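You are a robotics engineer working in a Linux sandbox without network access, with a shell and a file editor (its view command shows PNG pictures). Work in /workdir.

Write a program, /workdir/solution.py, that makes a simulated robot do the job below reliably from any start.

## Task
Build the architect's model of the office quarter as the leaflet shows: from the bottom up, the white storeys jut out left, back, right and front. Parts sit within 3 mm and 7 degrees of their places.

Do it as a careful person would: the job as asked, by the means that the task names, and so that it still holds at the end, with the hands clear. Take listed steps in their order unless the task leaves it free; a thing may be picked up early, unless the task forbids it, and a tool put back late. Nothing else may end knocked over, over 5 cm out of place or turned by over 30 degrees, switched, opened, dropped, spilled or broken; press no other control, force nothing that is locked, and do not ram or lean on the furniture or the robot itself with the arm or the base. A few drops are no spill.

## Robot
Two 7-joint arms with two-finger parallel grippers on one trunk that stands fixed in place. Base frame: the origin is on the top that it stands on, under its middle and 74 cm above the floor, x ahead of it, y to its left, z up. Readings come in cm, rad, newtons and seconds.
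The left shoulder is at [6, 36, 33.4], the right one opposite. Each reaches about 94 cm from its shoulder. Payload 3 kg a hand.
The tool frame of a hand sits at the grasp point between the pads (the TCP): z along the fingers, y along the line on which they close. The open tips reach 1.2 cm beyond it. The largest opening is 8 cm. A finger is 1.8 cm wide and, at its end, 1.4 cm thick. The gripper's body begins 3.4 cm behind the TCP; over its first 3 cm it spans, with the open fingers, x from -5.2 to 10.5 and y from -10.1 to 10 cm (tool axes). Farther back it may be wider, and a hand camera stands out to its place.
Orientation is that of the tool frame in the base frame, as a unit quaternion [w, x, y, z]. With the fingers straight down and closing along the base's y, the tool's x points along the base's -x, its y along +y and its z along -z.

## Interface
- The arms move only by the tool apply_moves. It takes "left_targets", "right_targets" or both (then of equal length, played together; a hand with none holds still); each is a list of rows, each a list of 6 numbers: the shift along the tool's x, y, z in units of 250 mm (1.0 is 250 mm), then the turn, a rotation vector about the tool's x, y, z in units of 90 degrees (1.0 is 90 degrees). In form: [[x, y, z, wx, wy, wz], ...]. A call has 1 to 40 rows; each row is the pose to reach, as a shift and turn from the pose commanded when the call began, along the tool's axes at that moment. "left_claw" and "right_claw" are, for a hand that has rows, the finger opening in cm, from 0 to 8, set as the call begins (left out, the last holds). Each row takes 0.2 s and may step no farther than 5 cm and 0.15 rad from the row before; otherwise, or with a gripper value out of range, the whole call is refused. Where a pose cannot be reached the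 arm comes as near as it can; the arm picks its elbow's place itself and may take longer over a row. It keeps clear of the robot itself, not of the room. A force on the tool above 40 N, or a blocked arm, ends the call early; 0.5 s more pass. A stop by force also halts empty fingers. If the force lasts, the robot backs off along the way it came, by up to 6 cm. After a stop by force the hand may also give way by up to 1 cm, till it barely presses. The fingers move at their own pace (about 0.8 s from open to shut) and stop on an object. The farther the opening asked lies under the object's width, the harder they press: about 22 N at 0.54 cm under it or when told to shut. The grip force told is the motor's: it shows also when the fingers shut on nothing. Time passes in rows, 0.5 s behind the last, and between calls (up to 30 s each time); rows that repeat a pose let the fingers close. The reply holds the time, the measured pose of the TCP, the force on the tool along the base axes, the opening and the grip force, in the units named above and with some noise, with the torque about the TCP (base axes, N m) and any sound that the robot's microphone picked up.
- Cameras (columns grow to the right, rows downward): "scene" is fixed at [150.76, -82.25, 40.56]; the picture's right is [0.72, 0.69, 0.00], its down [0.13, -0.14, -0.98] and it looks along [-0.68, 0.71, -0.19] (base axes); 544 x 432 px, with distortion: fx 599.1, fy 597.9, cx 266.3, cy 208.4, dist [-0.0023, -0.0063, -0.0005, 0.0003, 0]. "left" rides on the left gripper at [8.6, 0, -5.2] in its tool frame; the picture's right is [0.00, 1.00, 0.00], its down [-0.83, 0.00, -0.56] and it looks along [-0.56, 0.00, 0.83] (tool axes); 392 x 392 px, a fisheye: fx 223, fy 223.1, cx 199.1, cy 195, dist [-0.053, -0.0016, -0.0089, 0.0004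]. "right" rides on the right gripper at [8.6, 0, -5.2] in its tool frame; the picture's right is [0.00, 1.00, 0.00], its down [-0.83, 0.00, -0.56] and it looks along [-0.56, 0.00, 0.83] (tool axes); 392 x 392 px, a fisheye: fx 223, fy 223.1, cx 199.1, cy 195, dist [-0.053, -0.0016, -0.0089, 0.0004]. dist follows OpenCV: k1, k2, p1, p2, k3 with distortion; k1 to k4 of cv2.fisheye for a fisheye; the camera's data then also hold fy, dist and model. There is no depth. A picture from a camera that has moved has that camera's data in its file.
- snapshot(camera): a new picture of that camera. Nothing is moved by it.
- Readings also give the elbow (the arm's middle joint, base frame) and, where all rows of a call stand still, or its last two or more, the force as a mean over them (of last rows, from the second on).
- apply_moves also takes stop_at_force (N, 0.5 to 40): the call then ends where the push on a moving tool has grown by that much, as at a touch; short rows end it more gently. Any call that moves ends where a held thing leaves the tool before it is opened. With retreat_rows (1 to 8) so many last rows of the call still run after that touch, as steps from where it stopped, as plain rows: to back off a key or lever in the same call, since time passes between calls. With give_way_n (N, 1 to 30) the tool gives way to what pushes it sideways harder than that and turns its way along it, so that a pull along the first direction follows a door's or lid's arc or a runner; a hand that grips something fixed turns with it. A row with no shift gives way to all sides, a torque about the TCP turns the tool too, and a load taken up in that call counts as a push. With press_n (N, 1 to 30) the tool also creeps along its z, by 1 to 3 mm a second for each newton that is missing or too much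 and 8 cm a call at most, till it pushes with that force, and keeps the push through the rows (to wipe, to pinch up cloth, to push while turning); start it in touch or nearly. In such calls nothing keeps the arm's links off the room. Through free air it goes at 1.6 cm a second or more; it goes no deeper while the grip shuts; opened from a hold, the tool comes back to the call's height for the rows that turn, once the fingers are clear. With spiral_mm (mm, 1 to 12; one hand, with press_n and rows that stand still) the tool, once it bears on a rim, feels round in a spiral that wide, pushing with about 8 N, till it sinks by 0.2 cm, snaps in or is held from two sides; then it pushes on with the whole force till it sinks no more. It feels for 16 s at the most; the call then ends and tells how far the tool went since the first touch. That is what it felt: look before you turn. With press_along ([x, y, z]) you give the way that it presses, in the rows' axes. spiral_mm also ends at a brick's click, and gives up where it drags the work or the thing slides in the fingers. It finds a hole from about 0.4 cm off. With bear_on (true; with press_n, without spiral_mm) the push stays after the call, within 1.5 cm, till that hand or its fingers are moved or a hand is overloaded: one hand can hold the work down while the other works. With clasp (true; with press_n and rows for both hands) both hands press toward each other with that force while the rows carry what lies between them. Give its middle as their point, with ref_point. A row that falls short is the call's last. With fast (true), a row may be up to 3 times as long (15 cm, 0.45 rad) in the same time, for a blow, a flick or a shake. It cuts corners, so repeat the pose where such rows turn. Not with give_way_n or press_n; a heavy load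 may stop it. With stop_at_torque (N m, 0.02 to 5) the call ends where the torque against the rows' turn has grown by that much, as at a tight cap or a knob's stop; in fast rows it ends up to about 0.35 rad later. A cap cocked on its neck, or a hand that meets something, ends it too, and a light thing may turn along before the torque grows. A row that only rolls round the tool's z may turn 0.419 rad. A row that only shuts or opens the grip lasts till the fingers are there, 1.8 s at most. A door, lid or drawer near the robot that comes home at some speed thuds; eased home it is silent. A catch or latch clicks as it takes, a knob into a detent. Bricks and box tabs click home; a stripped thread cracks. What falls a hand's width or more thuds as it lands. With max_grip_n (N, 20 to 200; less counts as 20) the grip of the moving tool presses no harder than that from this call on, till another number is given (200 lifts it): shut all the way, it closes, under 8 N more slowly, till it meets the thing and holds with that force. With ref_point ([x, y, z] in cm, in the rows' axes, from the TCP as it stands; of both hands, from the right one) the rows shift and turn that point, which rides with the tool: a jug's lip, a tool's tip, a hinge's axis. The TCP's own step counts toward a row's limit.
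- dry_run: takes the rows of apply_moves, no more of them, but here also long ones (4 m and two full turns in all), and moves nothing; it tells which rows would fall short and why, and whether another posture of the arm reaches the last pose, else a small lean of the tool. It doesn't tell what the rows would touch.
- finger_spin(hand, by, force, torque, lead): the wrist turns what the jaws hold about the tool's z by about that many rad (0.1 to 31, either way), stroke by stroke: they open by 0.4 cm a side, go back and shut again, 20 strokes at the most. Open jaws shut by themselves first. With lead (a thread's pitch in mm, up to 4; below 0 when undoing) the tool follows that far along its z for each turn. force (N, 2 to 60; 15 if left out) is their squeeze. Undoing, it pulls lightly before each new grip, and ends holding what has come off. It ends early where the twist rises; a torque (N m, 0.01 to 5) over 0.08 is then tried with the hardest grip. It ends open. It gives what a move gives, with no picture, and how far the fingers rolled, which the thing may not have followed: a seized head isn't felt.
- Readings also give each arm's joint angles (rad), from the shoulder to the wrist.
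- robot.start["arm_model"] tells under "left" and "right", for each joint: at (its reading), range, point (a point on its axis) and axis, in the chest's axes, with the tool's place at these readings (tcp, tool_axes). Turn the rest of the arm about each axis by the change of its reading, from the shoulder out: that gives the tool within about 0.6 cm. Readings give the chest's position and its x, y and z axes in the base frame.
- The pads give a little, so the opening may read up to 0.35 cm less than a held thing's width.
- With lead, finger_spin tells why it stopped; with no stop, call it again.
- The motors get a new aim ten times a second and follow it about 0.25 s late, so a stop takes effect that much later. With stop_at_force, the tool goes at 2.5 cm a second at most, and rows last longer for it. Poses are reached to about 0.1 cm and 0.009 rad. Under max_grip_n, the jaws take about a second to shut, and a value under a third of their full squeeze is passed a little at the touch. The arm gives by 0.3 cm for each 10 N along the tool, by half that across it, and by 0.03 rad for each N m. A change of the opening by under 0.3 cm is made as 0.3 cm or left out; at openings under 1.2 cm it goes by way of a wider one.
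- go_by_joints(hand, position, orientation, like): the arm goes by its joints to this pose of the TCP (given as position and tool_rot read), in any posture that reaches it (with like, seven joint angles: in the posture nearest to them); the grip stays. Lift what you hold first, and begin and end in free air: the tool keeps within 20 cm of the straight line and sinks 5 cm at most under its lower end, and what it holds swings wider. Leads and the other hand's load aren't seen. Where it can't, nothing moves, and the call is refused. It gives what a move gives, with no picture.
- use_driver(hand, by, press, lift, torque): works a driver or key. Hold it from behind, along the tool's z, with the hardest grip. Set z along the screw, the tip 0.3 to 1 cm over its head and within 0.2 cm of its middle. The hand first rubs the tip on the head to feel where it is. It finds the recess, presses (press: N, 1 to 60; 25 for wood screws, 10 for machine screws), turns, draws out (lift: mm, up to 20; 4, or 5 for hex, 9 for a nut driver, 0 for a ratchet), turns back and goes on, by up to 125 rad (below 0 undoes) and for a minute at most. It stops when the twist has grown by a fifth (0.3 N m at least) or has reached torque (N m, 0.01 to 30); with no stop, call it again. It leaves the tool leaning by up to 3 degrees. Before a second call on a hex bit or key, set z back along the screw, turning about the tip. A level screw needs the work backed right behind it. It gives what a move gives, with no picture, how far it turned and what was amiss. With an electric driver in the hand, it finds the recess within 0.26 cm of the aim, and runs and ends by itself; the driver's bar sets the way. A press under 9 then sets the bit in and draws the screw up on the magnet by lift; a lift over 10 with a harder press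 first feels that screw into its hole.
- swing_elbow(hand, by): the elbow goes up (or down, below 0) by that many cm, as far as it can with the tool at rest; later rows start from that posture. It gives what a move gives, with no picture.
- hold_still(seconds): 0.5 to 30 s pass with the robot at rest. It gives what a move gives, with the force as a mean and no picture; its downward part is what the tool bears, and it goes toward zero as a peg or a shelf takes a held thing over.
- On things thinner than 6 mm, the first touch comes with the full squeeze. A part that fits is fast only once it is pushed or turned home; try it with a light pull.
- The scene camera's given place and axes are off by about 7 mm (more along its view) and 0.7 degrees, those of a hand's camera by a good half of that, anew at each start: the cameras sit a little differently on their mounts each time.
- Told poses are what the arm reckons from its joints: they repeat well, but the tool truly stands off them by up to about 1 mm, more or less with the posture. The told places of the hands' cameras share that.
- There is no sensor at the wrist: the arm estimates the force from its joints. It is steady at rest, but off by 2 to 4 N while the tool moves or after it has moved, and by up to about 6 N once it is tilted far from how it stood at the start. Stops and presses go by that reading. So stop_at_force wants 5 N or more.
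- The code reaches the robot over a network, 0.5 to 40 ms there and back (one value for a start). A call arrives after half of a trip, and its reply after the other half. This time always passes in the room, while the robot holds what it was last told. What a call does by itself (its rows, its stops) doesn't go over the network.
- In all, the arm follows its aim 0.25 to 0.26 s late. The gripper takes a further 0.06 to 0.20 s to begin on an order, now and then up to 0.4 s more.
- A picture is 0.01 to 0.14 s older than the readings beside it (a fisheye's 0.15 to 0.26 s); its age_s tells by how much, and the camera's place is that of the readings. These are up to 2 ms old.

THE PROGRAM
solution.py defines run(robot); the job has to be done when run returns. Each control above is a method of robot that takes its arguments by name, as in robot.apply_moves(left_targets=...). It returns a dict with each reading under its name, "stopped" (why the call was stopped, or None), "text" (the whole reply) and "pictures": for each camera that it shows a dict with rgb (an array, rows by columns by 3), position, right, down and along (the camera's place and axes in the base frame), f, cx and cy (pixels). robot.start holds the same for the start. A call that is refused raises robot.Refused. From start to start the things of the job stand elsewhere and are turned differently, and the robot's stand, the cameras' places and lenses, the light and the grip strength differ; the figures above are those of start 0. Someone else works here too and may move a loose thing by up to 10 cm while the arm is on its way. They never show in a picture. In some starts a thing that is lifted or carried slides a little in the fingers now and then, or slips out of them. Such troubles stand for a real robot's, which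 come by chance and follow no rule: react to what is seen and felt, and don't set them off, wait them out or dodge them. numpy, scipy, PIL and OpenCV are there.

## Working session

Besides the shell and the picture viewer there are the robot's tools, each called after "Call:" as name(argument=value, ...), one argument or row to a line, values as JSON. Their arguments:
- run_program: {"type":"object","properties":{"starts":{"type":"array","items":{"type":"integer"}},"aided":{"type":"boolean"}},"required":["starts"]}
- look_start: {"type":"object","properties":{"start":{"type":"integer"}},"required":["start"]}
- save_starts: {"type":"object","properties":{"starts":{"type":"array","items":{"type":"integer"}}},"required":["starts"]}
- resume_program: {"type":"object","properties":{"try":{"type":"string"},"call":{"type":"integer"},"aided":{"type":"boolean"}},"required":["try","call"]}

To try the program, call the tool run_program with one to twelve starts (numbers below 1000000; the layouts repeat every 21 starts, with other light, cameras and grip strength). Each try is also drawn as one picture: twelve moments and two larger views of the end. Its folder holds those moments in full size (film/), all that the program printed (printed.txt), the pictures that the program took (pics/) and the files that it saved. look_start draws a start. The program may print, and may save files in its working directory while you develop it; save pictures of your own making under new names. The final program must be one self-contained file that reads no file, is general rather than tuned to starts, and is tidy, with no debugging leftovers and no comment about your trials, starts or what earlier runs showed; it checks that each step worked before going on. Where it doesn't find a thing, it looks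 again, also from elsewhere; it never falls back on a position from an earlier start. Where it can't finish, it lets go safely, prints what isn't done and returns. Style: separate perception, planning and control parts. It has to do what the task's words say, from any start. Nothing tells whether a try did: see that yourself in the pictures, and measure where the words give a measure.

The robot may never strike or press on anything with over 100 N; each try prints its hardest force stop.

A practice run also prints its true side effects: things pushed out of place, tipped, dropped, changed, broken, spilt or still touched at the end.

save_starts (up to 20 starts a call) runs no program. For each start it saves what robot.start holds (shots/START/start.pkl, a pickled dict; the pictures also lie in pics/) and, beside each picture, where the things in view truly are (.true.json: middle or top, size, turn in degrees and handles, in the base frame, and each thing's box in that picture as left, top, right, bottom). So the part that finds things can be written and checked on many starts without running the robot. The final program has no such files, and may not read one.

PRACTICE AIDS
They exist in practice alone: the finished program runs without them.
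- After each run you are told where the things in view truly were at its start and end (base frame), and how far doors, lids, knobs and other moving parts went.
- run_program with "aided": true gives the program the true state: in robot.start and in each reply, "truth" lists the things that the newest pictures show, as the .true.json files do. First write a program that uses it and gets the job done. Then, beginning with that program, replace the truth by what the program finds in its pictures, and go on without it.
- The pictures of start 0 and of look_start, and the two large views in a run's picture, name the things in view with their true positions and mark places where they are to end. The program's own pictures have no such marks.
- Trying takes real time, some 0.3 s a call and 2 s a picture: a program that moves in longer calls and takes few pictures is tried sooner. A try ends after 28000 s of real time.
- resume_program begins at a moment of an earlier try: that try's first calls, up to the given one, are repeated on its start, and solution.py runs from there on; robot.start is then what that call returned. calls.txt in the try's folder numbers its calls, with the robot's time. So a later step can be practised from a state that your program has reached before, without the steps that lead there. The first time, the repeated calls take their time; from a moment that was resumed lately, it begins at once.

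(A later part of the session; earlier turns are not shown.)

Call:
run_program(
  starts=[1018,1019,1020,1021,1022,1023,1024,1025,1026,1027],
)

```text
start 1018: the program ran to its end; ended at 966 s after 497 calls; force stops 0; side effects: none; picture: runs/021_start1018/film.png
truly, at the start (base frame, cm): site plinth middle [47.6, 9.3, 2.2], turned -3.0 degrees; lobby block middle [69.4, -7.4, 2.4], turned -115.0 degrees; jutting storey middle [65.5, -18.3, 2.5], turned 90.0 degrees; jutting storey middle [57.5, -18.4, 2.5], turned -90.0 degrees; jutting storey middle [58.6, -7.4, 2.5], turned 96.0 degrees; jutting storey middle [49.2, -18.2, 2.5], turned 93.0 degrees; roof garden middle [48.7, -7.0, 2.1], turned 82.0 degrees; tower top middle [36.3, -10.9, 1.8], turned 139.0 degrees; spire middle [61.1, 2.7, 2.2], turned 55.0 degrees; wing floor middle [66.3, 41.3, 2.3], turned -161.0 degrees; wing floor middle [57.6, 43.4, 2.3], turned 86.0 degrees; solar roof middle [47.4, 45.9, 1.7], turned -163.0 degrees; round hall middle [65.2, 32.4, 2.4], turned 90.0 degrees; dome middle [51.7, 27.9, 2.4], turned 124.0 degrees; footbridge middle [39.2, 30.2, 2.6], turned -44.0 degrees; model tree middle [68.2, -0.4, 2.0], turned 131.0 degrees
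truly, at the end (base frame, cm): site plinth middle [47.6, 9.3, 2.2], turned -3.0 degrees; lobby block middle [41.9, 13.1, 4.2], turned 177.0 degrees; jutting storey middle [41.8, 11.8, 13.6], turned -93.0 degrees; jutting storey middle [43.2, 13.0, 11.3], turned -3.0 degrees; jutting storey middle [40.6, 13.1, 6.5], turned 177.0 degrees; jutting storey middle [42.0, 14.3, 8.9], turned 87.0 degrees; roof garden middle [41.9, 13.0, 15.6], turned 87.0 degrees; tower top middle [41.9, 13.0, 17.3], turned 177.0 degrees; spire middle [41.9, 13.0, 20.4], turned 53.0 degrees; wing floor middle [54.8, 14.9, 4.1], turned 177.0 degrees; wing floor middle [54.8, 14.9, 6.1], turned -3.0 degrees; solar roof middle [54.8, 14.9, 7.5], turned 177.0 degrees; round hall middle [55.2, 3.3, 4.2], turned 35.0 degrees; dome middle [55.2, 3.3, 6.4], turned 129.0 degrees; footbridge middle [47.4, 4.3, 3.3], turned 177.0 degrees; model tree middle [41.5, 2.2, 4.1], turned -94.0 degrees
The model is built.

start 1019: the program ran to its end; ended at 959 s after 481 calls; force stops 0; side effects: none; picture: runs/021_start1019/film.png
truly, at the start (base frame, cm): site plinth middle [49.0, 12.8, 2.2], turned 90.0 degrees; lobby block middle [65.3, -7.2, 2.4], turned 95.0 degrees; jutting storey middle [65.5, -18.4, 2.5], turned 90.0 degrees; jutting storey middle [57.5, -18.5, 2.5], turned -90.0 degrees; jutting storey middle [57.0, -7.1, 2.5], turned 90.0 degrees; jutting storey middle [49.2, -18.4, 2.5], turned 93.0 degrees; roof garden middle [48.7, -7.2, 2.1], turned 82.0 degrees; tower top middle [37.0, -18.2, 2.0], turned 132.0 degrees; spire middle [70.2, 11.0, 2.8], turned -16.0 degrees; wing floor middle [69.9, 45.6, 2.2], turned 73.0 degrees; wing floor middle [57.3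, 43.3, 2.3], turned 86.0 degrees; solar roof middle [47.6, 40.3, 1.7], turned -105.0 degrees; round hall middle [65.0, 32.3, 2.4], turned 90.0 degrees; dome middle [56.5, 32.3, 2.4], turned 90.0 degrees; footbridge middle [38.7, 38.7, 2.6], turned 85.0 degrees; model tree middle [62.4, 6.1, 2.0], turned -140.0 degrees
truly, at the end (base frame, cm): site plinth middle [48.7, 12.3, 2.2], turned 88.0 degrees; lobby block middle [45.0, 6.5, 4.2], turned 178.0 degrees; jutting storey middle [45.1, 7.8, 11.3], turned 88.0 degrees; jutting storey middle [45.0, 5.2, 6.5], turned -93.0 degrees; jutting storey middle [43.7, 6.6, 8.9], turned 177.0 degrees; jutting storey middle [46.3, 6.4, 13.6], turned -2.0 degrees; roof garden middle [45.0, 6.5, 15.6], turned -2.0 degrees; tower top middle [45.1, 6.5, 17.3], turned -92.0 degrees; spire middle [45.1, 6.5, 20.4], turned -31.0 degrees; wing floor middle [43.0, 19.3, 6.1], turned -92.0 degrees; wing floor middle [43.0, 19.3, 4.1], turned -92.0 degrees; solar roof middle [43.0, 19.3, 7.5], turned 88.0 degrees; round hall middle [54.5, 19.8, 4.2], turned 66.0 degrees; dome middle [54.5, 19.8, 6.4], turned 78.0 degrees; footbridge middle [53.7, 12.1, 3.3], turned -92.0 degrees; model tree middle [55.8, 6.2, 4.1], turned -2.0 degrees
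The model is built.

start 1020: the program ran to its end; ended at 977 s after 494 calls; force stops 0; side effects: none; picture: runs/021_start1020/film.png
truly, at the start (base frame, cm): site plinth middle [48.5, 10.9, 2.2], turned 90.0 degrees; lobby block middle [64.9, -11.3, 2.4], turned 118.0 degrees; jutting storey middle [65.0, -20.3, 2.5], turned 90.0 degrees; jutting storey middle [57.0, -20.4, 2.5], turned -90.0 degrees; jutting storey middle [56.5, -9.0, 2.5], turned 90.0 degrees; jutting storey middle [48.7, -20.3, 2.5], turned 93.0 degrees; roof garden middle [48.2, -9.1, 2.1], turned 82.0 degrees; tower top middle [36.2, -15.8, 1.9], turned 141.0 degrees; spire middle [57.5, 35.2, 3.7], turned 148.0 degrees; wing floor middle [69.5, 41.2, 2.2], turned 80.0 degrees; wing floor middle [60.1, 45.4, 2.3], turned 178.0 degrees; solar roof middle [47.1, 36.8, 1.7], turned 135.0 degrees; round hall middle [68.8, 8.6, 2.4], turned -180.0 degrees; dome middle [56.0, 30.4, 2.4], turned 90.0 degrees; footbridge middle [39.8, 45.4, 2.6], turned 22.0 degrees; model tree middle [61.3, 5.0, 2.2], turned -99.0 degrees
truly, at the end (base frame, cm): site plinth middle [48.6, 10.9, 2.2], turned 90.0 degrees; lobby block middle [45.1, 4.9, 4.2], turned 90.0 degrees; jutting storey middle [45.2, 6.3, 11.3], turned 90.0 degrees; jutting storey middle [45.2, 3.7, 6.5], turned -90.0 degrees; jutting storey middle [43.9, 5.0, 8.9], turned -180.0 degrees; jutting storey middle [46.5, 5.0, 13.6], turned 0.0 degrees; roof garden middle [45.2, 4.9, 15.6], turned 90.0 degrees; tower top middle [45.3, 4.9, 17.3], turned -180.0 degrees; spire middle [45.3, 4.9, 20.4], turned 110.0 degrees; wing floor middle [42.6, 17.7, 4.1], turned 90.0 degrees; wing floor middle [42.6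, 17.7, 6.1], turned 90.0 degrees; solar roof middle [42.6, 17.7, 7.5], turned 90.0 degrees; round hall middle [54.1, 18.7, 4.2], turned 178.0 degrees; dome middle [54.1, 18.7, 6.4], turned 53.0 degrees; footbridge middle [53.5, 11.0, 3.3], turned -90.0 degrees; model tree middle [56.0, 5.2, 4.1], turned 1.0 degrees
lower wing floor: the wing floor slipped out of the fingers.
lower wing floor: the wing floor slipped out of the fingers.
The model is built.

start 1021: the program ran to its end; ended at 1075 s after 518 calls; force stops 0; side effects: none; picture: runs/021_start1021/film.png
truly, at the start (base frame, cm): site plinth middle [49.0, 12.8, 2.2], turned 90.0 degrees; lobby block middle [66.5, -4.9, 2.4], turned -66.0 degrees; jutting storey middle [65.5, -18.4, 2.5], turned 90.0 degrees; jutting storey middle [57.5, -18.5, 2.5], turned -90.0 degrees; jutting storey middle [57.0, -7.1, 2.5], turned 90.0 degrees; jutting storey middle [49.2, -18.4, 2.5], turned 93.0 degrees; roof garden middle [48.7, -7.2, 2.1], turned 82.0 degrees; tower top middle [37.8, -14.5, 2.1], turned 13.0 degrees; spire middle [62.7, 11.2, 3.7], turned 165.0 degrees; wing floor middle [70.6, 42.5, 2.0], turned 77.0 degrees; wing floor middle [57.3, 43.3, 2.3], turned 86.0 degrees; solar roof middle [50.1, 46.9, 1.7], turned -102.0 degrees; round hall middle [52.4, 29.6, 2.4], turned -144.0 degrees; dome middle [48.9, 37.2, 2.4], turned 83.0 degrees; footbridge middle [37.2, 39.2, 2.2], turned -35.0 degrees; model tree middle [68.7, 1.5, 2.0], turned -6.0 degrees
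truly, at the end (base frame, cm): site plinth middle [49.0, 12.8, 2.2], turned 90.0 degrees; lobby block middle [45.6, 6.8, 4.2], turned -90.0 degrees; jutting storey middle [45.6, 8.1, 11.3], turned 90.0 degrees; jutting storey middle [45.6, 5.5, 6.5], turned -90.0 degrees; jutting storey middle [46.9, 6.8, 13.6], turned 0.0 degrees; jutting storey middle [44.3, 6.8, 8.9], turned -180.0 degrees; roof garden middle [45.6, 6.7, 15.6], turned 90.0 degrees; tower top middle [45.6, 6.8, 17.3], turned -180.0 degrees; spire middle [45.6, 6.8, 20.4], turned -144.0 degrees; wing floor middle [43.0, 19.6, 6.1], turned -90.0 degrees; wing floor middle [43.1, 19.6, 4.1], turned -90.0 degrees; solar roof middle [43.0, 19.5, 7.5], turned 90.0 degrees; round hall middle [54.6, 20.6, 4.2], turned -79.0 degrees; dome middle [54.6, 20.5, 6.4], turned 67.0 degrees; footbridge middle [54.1, 12.8, 3.3], turned -90.0 degrees; model tree middle [56.5, 7.0, 4.1], turned 31.0 degrees
The model is built.

start 1022: the program ran to its end; ended at 1087 s after 549 calls; force stops 0; side effects: none; picture: runs/021_start1022/film.png
truly, at the start (base frame, cm): site plinth middle [48.9, 12.0, 2.2], turned 90.0 degrees; lobby block middle [65.3, -8.0, 2.4], turned 95.0 degrees; jutting storey middle [65.6, -19.2, 2.5], turned 90.0 degrees; jutting storey middle [57.6, -19.3, 2.5], turned -90.0 degrees; jutting storey middle [57.0, -7.9, 2.5], turned 90.0 degrees; jutting storey middle [47.3, -22.5, 2.5], turned -67.0 degrees; roof garden middle [48.7, -8.0, 2.1], turned 82.0 degrees; tower top middle [36.3, -20.4, 1.8], turned -5.0 degrees; spire middle [73.3, 23.1, 0.7], turned 90.0 degrees; wing floor middle [68.2, 46.8, 2.3], turned -145.0 degrees; wing floor middle [57.1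, 42.5, 2.3], turned 86.0 degrees; solar roof middle [47.2, 44.2, 1.7], turned -45.0 degrees; round hall middle [50.1, 28.6, 2.4], turned -20.0 degrees; dome middle [57.3, 28.5, 2.4], turned 178.0 degrees; footbridge middle [39.7, 39.4, 2.6], turned -93.0 degrees; model tree middle [68.2, 0.5, 2.0], turned 33.0 degrees
truly, at the end (base frame, cm): site plinth middle [49.0, 12.0, 2.2], turned 90.0 degrees; lobby block middle [45.5, 6.0, 4.2], turned -180.0 degrees; jutting storey middle [45.5, 7.3, 11.3], turned 90.0 degrees; jutting storey middle [46.8, 6.0, 13.6], turned 1.0 degrees; jutting storey middle [44.2, 6.0, 8.9], turned -180.0 degrees; jutting storey middle [45.6, 4.7, 6.5], turned -90.0 degrees; roof garden middle [45.5, 5.9, 15.6], turned 91.0 degrees; tower top middle [45.5, 5.9, 17.3], turned 0.0 degrees; spire middle [45.5, 6.0, 20.4], turned -141.0 degrees; wing floor middle [43.0, 18.7, 4.1], turned 90.0 degrees; wing floor middle [43.0, 18.8, 6.1], turned -90.0 degrees; solar roof middle [43.0, 18.8, 7.5], turned -90.0 degrees; round hall middle [54.5, 19.8, 4.2], turned 99.0 degrees; dome middle [54.5, 19.8, 6.4], turned 123.0 degrees; footbridge middle [53.9, 12.0, 3.3], turned 90.0 degrees; model tree middle [52.4, 2.0, 4.1], turned -76.0 degrees
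tree 3: it leans in its hole.
The model is built.

start 1023: the program ran to its end; ended at 1000 s after 504 calls; force stops 0; side effects: none; picture: runs/021_start1023/film.png
truly, at the start (base frame, cm): site plinth middle [51.4, 9.2, 2.2], turned -91.0 degrees; lobby block middle [67.4, -9.2, 2.4], turned 103.0 degrees; jutting storey middle [67.1, -20.2, 2.5], turned 93.0 degrees; jutting storey middle [59.1, -20.8, 2.5], turned -87.0 degrees; jutting storey middle [58.0, -9.4, 2.5], turned 93.0 degrees; jutting storey middle [50.9, -21.2, 2.5], turned 96.0 degrees; roof garden middle [49.7, -10.0, 2.1], turned 85.0 degrees; tower top middle [39.5, -16.9, 2.1], turned -18.0 degrees; spire middle [74.1, 21.7, 0.7], turned 92.0 degrees; wing floor middle [66.8, 41.8, 2.3], turned -47.0 degrees; wing floor middle [55.2, 40.9, 2.3], turned 89.0 degrees; solar roof middle [49.0, 43.9, 1.7], turned 92.0 degrees; round hall middle [66.9, 30.8, 2.4], turned -7.0 degrees; dome middle [51.5, 27.0, 2.4], turned -84.0 degrees; footbridge middle [41.4, 44.3, 2.6], turned 103.0 degrees; model tree middle [68.2, -2.5, 2.1], turned 166.0 degrees
truly, at the end (base frame, cm): site plinth middle [51.4, 9.2, 2.2], turned -91.0 degrees; lobby block middle [55.0, 15.1, 4.2], turned 179.0 degrees; jutting storey middle [53.7, 15.2, 13.6], turned 179.0 degrees; jutting storey middle [55.0, 13.9, 11.3], turned -91.0 degrees; jutting storey middle [55.1, 16.4, 6.5], turned 89.0 degrees; jutting storey middle [56.3, 15.1, 8.9], turned -1.0 degrees; roof garden middle [55.0, 15.1, 15.6], turned 179.0 degrees; tower top middle [55.0, 15.1, 17.3], turned -1.0 degrees; spire middle [55.0, 15.1, 20.4], turned -73.0 degrees; wing floor middle [57.3, 2.3, 4.1], turned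 -91.0 degrees; wing floor middle [57.3, 2.3, 6.1], turned 89.0 degrees; solar roof middle [57.3, 2.3, 7.5], turned -91.0 degrees; round hall middle [45.8, 1.5, 4.2], turned -87.0 degrees; dome middle [45.9, 1.5, 6.4], turned -107.0 degrees; footbridge middle [46.5, 9.3, 3.3], turned -91.0 degrees; model tree middle [44.1, 15.2, 4.1], turned -153.0 degrees
upper wing floor: the tree is not where it was.
tree 2: it leans in its hole.
tree 3: it leans in its hole.
tree 3: no hand gets at the leaning tree.
tree 3: it leans in its hole.
Not done: tree 3.

start 1024: the program ran to its end; ended at 977 s after 483 calls; force stops 0; side effects: none; picture: runs/021_start1024/film.png
truly, at the start (base frame, cm): site plinth middle [48.3, 15.4, 2.2], turned 90.0 degrees; lobby block middle [69.4, 2.4, 2.2], turned -89.0 degrees; jutting storey middle [66.3, -14.7, 2.5], turned -23.0 degrees; jutting storey middle [56.8, -15.9, 2.5], turned -90.0 degrees; jutting storey middle [56.3, -4.5, 2.5], turned 90.0 degrees; jutting storey middle [48.5, -15.8, 2.5], turned 93.0 degrees; roof garden middle [48.0, -4.6, 2.1], turned 82.0 degrees; tower top middle [39.9, -22.3, 1.9], turned 114.0 degrees; spire middle [60.1, 13.2, 2.1], turned -107.0 degrees; wing floor middle [67.0, 49.9, 2.3], turned -14.0 degrees; wing floor middle [56.7, 45.9, 2.3], turned 86.0 degrees; solar roof middle [48.4, 45.9, 1.7], turned 95.0 degrees; round hall middle [64.4, 34.9, 2.4], turned 90.0 degrees; dome middle [49.6, 35.7, 2.4], turned -79.0 degrees; footbridge middle [42.7, 38.0, 2.6], turned 96.0 degrees; model tree middle [62.3, 4.1, 2.3], turned -134.0 degrees
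truly, at the end (base frame, cm): site plinth middle [48.4, 15.4, 2.2], turned 90.0 degrees; lobby block middle [44.9, 9.4, 4.2], turned 0.0 degrees; jutting storey middle [44.9, 8.1, 6.5], turned -90.0 degrees; jutting storey middle [46.2, 9.5, 13.6], turned 0.0 degrees; jutting storey middle [43.6, 9.5, 8.9], turned 180.0 degrees; jutting storey middle [44.9, 10.8, 11.3], turned 90.0 degrees; roof garden middle [45.0, 9.5, 15.6], turned 90.0 degrees; tower top middle [45.0, 9.4, 17.3], turned 0.0 degrees; spire middle [45.0, 9.4, 20.4], turned -179.0 degrees; wing floor middle [42.4, 22.2, 6.1], turned -90.0 degrees; wing floor middle [42.4, 22.2, 4.1], turned -90.0 degrees; solar roof middle [42.5, 22.2, 7.5], turned -90.0 degrees; round hall middle [53.9, 23.2, 4.2], turned 79.0 degrees; dome middle [53.9, 23.2, 6.4], turned -94.0 degrees; footbridge middle [53.3, 15.3, 3.3], turned 90.0 degrees; model tree middle [55.8, 9.6, 4.1], turned 179.0 degrees
tree 3: the tree is not where it was.
The model is built.

start 1025: the program ran to its end; ended at 1633 s after 803 calls; force stops 0; side effects: none; picture: runs/021_start1025/film.png
truly, at the start (base frame, cm): site plinth middle [49.0, 12.8, 2.2], turned 90.0 degrees; lobby block middle [65.0, -9.4, 2.4], turned 159.0 degrees; jutting storey middle [65.5, -18.4, 2.5], turned 90.0 degrees; jutting storey middle [57.8, -18.8, 2.5], turned 95.0 degrees; jutting storey middle [57.0, -7.1, 2.5], turned 90.0 degrees; jutting storey middle [49.2, -18.4, 2.5], turned 93.0 degrees; roof garden middle [47.9, -8.1, 2.1], turned -64.0 degrees; tower top middle [36.0, -19.8, 1.7], turned -66.0 degrees; spire middle [48.1, 29.7, 3.7], turned 38.0 degrees; wing floor middle [65.5, 43.3, 2.3], turned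 93.0 degrees; wing floor middle [57.3, 43.3, 2.3], turned 86.0 degrees; solar roof middle [49.0, 43.3, 1.7], turned 95.0 degrees; round hall middle [70.2, 32.0, 2.2], turned -81.0 degrees; dome middle [59.3, 32.9, 2.4], turned 139.0 degrees; footbridge middle [39.1, 33.1, 2.6], turned -120.0 degrees; model tree middle [68.2, -0.8, 2.1], turned -16.0 degrees
truly, at the end (base frame, cm): site plinth middle [47.8, 12.5, 2.2], turned 85.0 degrees; lobby block middle [43.8, 6.8, 4.2], turned 175.0 degrees; jutting storey middle [43.9, 8.2, 11.3], turned 86.0 degrees; jutting storey middle [45.2, 6.7, 13.6], turned -4.0 degrees; jutting storey middle [42.5, 7.0, 8.9], turned 175.0 degrees; jutting storey middle [43.7, 5.6, 6.5], turned -94.0 degrees; roof garden middle [43.9, 6.8, 15.6], turned 175.0 degrees; tower top middle [43.9, 6.8, 17.3], turned -95.0 degrees; spire middle [44.0, 6.9, 20.4], turned 82.0 degrees; wing floor middle [42.4, 19.7, 6.1], turned 85.0 degrees; wing floor middle [42.4, 19.7, 4.1], turned -95.0 degrees; solar roof middle [42.4, 19.7, 7.5], turned -95.0 degrees; round hall middle [53.9, 19.8, 4.2], turned -99.0 degrees; dome middle [53.8, 19.8, 6.4], turned 136.0 degrees; footbridge middle [52.8, 12.1, 3.3], turned 85.0 degrees; model tree middle [54.6, 6.1, 4.1], turned 100.0 degrees
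tree 2: it leans in its hole.
tree 2: it leans in its hole.
tree 4: there is no room for the hand at the tree.
tree 4: it leans in its hole.
tree 1: it leans in its hole.
tree 2: it leans in its hole.
tree 3: it leans in its hole.
tree 4: it leans in its hole.
tree 2: it leans in its hole.
The model is built.

start 1026: the program ran to its end; ended at 1013 s after 528 calls; force stops 0; side effects: none; picture: runs/021_start1026/film.png
truly, at the start (base frame, cm): site plinth middle [49.0, 12.8, 2.2], turned 90.0 degrees; lobby block middle [68.0, -6.2, 2.4], turned 141.0 degrees; jutting storey middle [67.3, -19.9, 2.5], turned -174.0 degrees; jutting storey middle [57.5, -18.5, 2.5], turned -90.0 degrees; jutting storey middle [57.0, -7.1, 2.5], turned 90.0 degrees; jutting storey middle [49.2, -18.4, 2.5], turned 93.0 degrees; roof garden middle [48.7, -7.2, 2.1], turned 82.0 degrees; tower top middle [40.3, -21.2, 2.1], turned -77.0 degrees; spire middle [69.4, 10.7, 3.7], turned -131.0 degrees; wing floor middle [69.4, 49.7, 2.2], turned -122.0 degrees; wing floor middle [57.3, 43.3, 2.3], turned 86.0 degrees; solar roof middle [49.4, 41.4, 1.7], turned 116.0 degrees; round hall middle [65.0, 32.3, 2.4], turned 90.0 degrees; dome middle [49.3, 30.0, 2.4], turned -50.0 degrees; footbridge middle [41.6, 40.0, 2.6], turned -78.0 degrees; model tree middle [70.5, 6.6, 2.5], turned 174.0 degrees
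truly, at the end (base frame, cm): site plinth middle [49.0, 12.8, 2.2], turned 90.0 degrees; lobby block middle [45.6, 6.9, 4.2], turned 180.0 degrees; jutting storey middle [45.6, 5.6, 6.5], turned -90.0 degrees; jutting storey middle [46.9, 6.9, 13.6], turned 0.0 degrees; jutting storey middle [44.3, 6.9, 8.9], turned -180.0 degrees; jutting storey middle [45.6, 8.2, 11.3], turned 90.0 degrees; roof garden middle [45.6, 6.9, 15.6], turned 90.0 degrees; tower top middle [45.6, 6.8, 17.3], turned 0.0 degrees; spire middle [45.6, 6.8, 20.4], turned -145.0 degrees; wing floor middle [43.0, 19.6, 6.1], turned -90.0 degrees; wing floor middle [43.1, 19.6, 4.1], turned -90.0 degrees; solar roof middle [43.0, 19.6, 7.5], turned 90.0 degrees; round hall middle [54.6, 20.6, 4.2], turned 29.0 degrees; dome middle [54.6, 20.5, 6.4], turned 53.0 degrees; footbridge middle [54.1, 12.8, 3.3], turned -90.0 degrees; model tree middle [48.6, 19.8, 4.1], turned 4.0 degrees
solar roof: the solar roof slipped out of the fingers.
tree 2: the fingers did not close on the tree.
tree 4: the tree did not stay where it was put.
The model is built.

start 1027: the program ran to its end; ended at 1025 s after 513 calls; force stops 0; side effects: none; picture: runs/021_start1027/film.png
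truly, at the start (base frame, cm): site plinth middle [49.0, 12.8, 2.2], turned 90.0 degrees; lobby block middle [68.0, -4.9, 2.4], turned 155.0 degrees; jutting storey middle [65.5, -18.4, 2.5], turned 90.0 degrees; jutting storey middle [57.5, -18.5, 2.5], turned -90.0 degrees; jutting storey middle [57.0, -7.1, 2.5], turned 90.0 degrees; jutting storey middle [49.2, -18.4, 2.5], turned 93.0 degrees; roof garden middle [48.7, -7.2, 2.1], turned 82.0 degrees; tower top middle [36.1, -3.6, 1.7], turned 175.0 degrees; spire middle [68.3, 11.5, 3.7], turned -86.0 degrees; wing floor middle [67.8, 39.5, 2.3], turned -59.0 degrees; wing floor middle [54.8, 47.5, 2.3], turned 104.0 degrees; solar roof middle [47.4, 50.9, 1.5], turned -79.0 degrees; round hall middle [70.2, 27.0, 2.2], turned -131.0 degrees; dome middle [56.5, 32.3, 2.4], turned 90.0 degrees; footbridge middle [38.0, 40.3, 2.2], turned -165.0 degrees; model tree middle [69.2, 3.4, 2.0], turned -69.0 degrees
truly, at the end (base frame, cm): site plinth middle [49.0, 12.8, 2.2], turned 90.0 degrees; lobby block middle [45.6, 6.9, 4.2], turned -180.0 degrees; jutting storey middle [45.7, 8.2, 11.3], turned 90.0 degrees; jutting storey middle [45.6, 5.6, 6.5], turned -90.0 degrees; jutting storey middle [44.3, 6.9, 8.9], turned -180.0 degrees; jutting storey middle [46.9, 6.9, 13.6], turned 0.0 degrees; roof garden middle [45.6, 6.9, 15.6], turned 90.0 degrees; tower top middle [45.7, 6.9, 17.3], turned 180.0 degrees; spire middle [45.7, 6.9, 20.4], turned -112.0 degrees; wing floor middle [43.1, 19.6, 4.1], turned -90.0 degrees; wing floor middle [43.1, 19.6, 6.1], turned 90.0 degrees; solar roof middle [43.1, 19.6, 7.5], turned 90.0 degrees; round hall middle [54.6, 20.6, 4.2], turned -149.0 degrees; dome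 middle [54.6, 20.6, 6.4], turned 90.0 degrees; footbridge middle [54.1, 12.8, 3.3], turned 90.0 degrees; model tree middle [52.5, 2.9, 4.1], turned -29.0 degrees
The model is built.
```

View /workdir/runs/021_start1023/film.png

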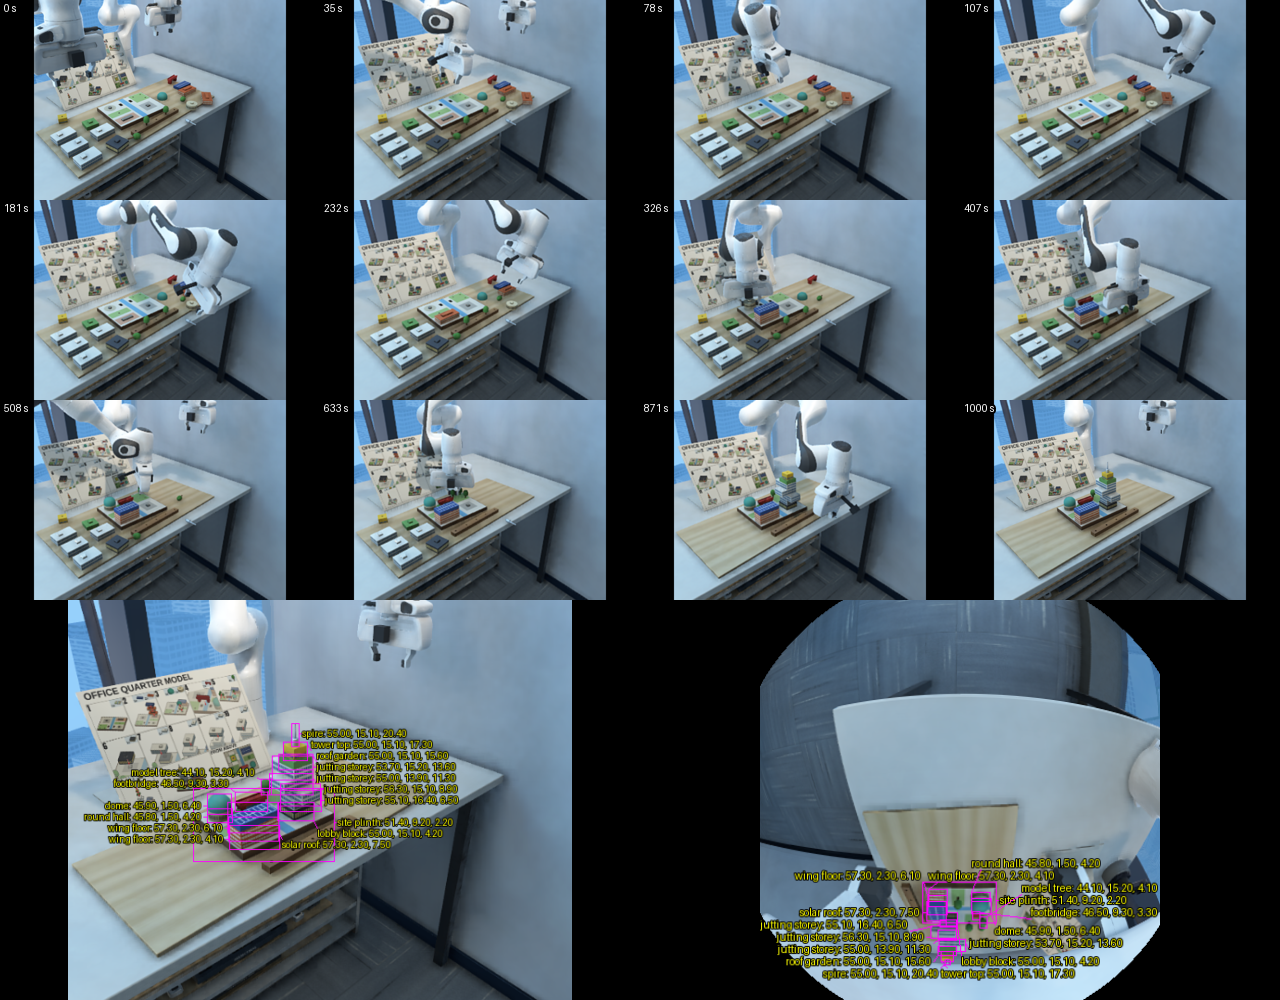

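View /workdir/runs/021_start1025/film.png

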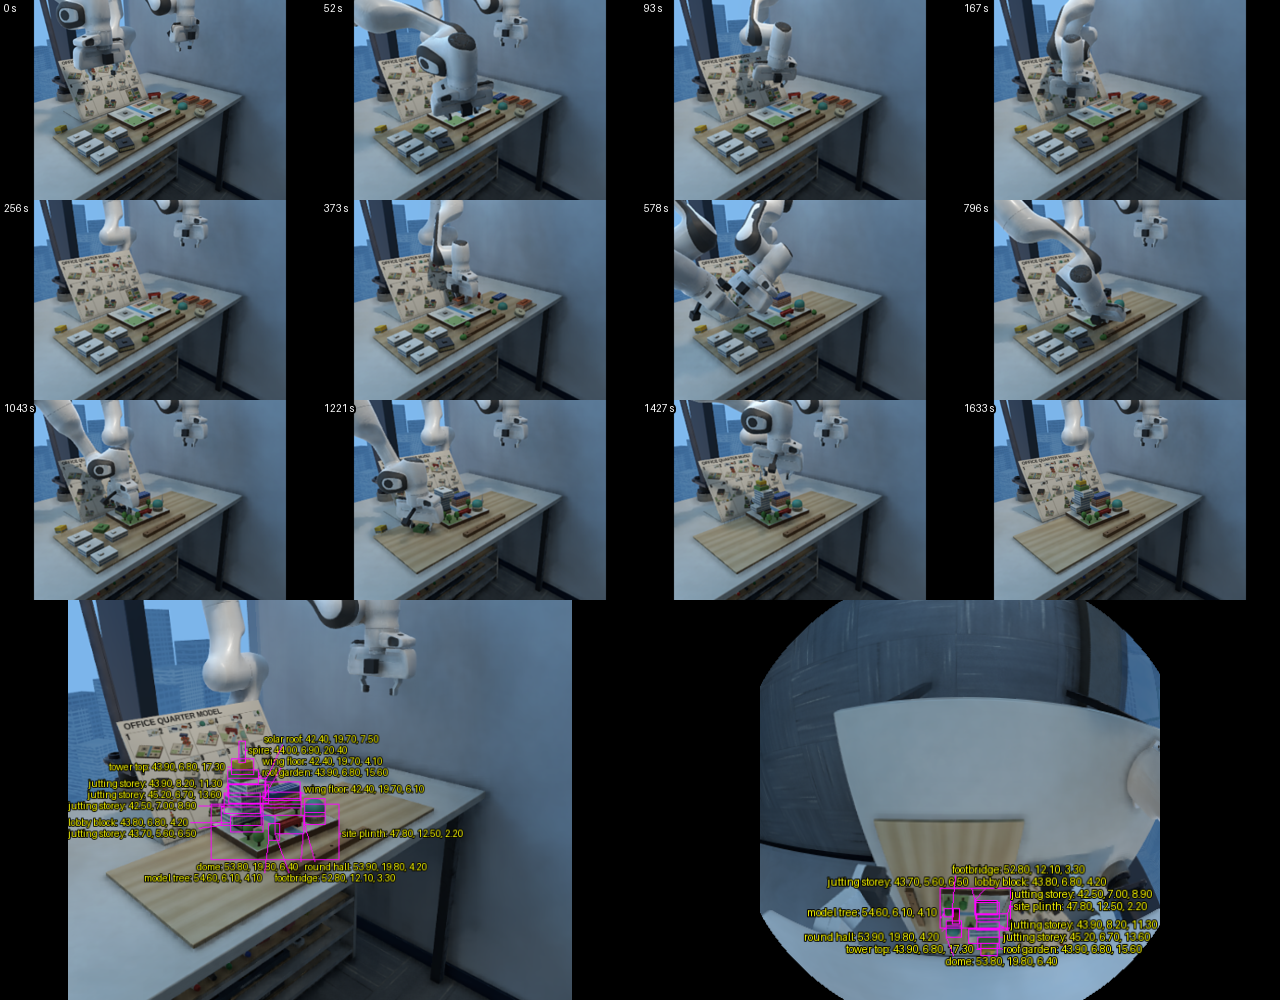

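```bash
cd /workdir && ls runs/021_start1023 && ls runs/021_start1023/pics | wc -l && ls runs/021_start1023/film && ls runs/021_start1023/pics | tail -12 && head -30 runs/021_start1023/calls.txt && cat runs/021_start1023/printed.txt
```

```text
calls.txt
film
film.png
pics
printed.txt
solution.py
298
00_0s.png
01_35s.png
02_78s.png
03_107s.png
04_181s.png
05_232s.png
06_326s.png
07_407s.png
08_508s.png
09_633s.png
10_871s.png
11_1000s.png
537_left.json
537_left.png
539_left.json
539_left.png
543_right.json
543_right.png
546_left.json
546_left.png
548_left.json
548_left.png
551_right.json
551_right.png
1 1.3 s apply_moves
2 2.9 s apply_moves
3 6.8 s apply_moves
4 9.1 s apply_moves
5 9.1 s snapshot
6 13.5 s apply_moves
7 17.8 s apply_moves
8 17.8 s snapshot
9 27.5 s apply_moves
10 27.5 s snapshot
11 30.6 s apply_moves
12 30.6 s snapshot
13 35.0 s apply_moves
14 35.0 s snapshot
15 39.2 s apply_moves
16 39.2 s snapshot
17 44.6 s apply_moves
18 47.3 s apply_moves
19 47.3 s snapshot
20 49.8 s apply_moves
21 49.9 s snapshot
22 52.0 s apply_moves
23 52.0 s snapshot
24 54.1 s apply_moves
25 54.2 s snapshot
26 56.3 s apply_moves
27 56.3 s snapshot
28 58.5 s apply_moves
29 58.5 s snapshot
30 63.0 s apply_moves
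upper wing floor: the tree is not where it was.
tree 2: it leans in its hole.
tree 3: it leans in its hole.
tree 3: no hand gets at the leaning tree.
tree 3: it leans in its hole.
Not done: tree 3.
```

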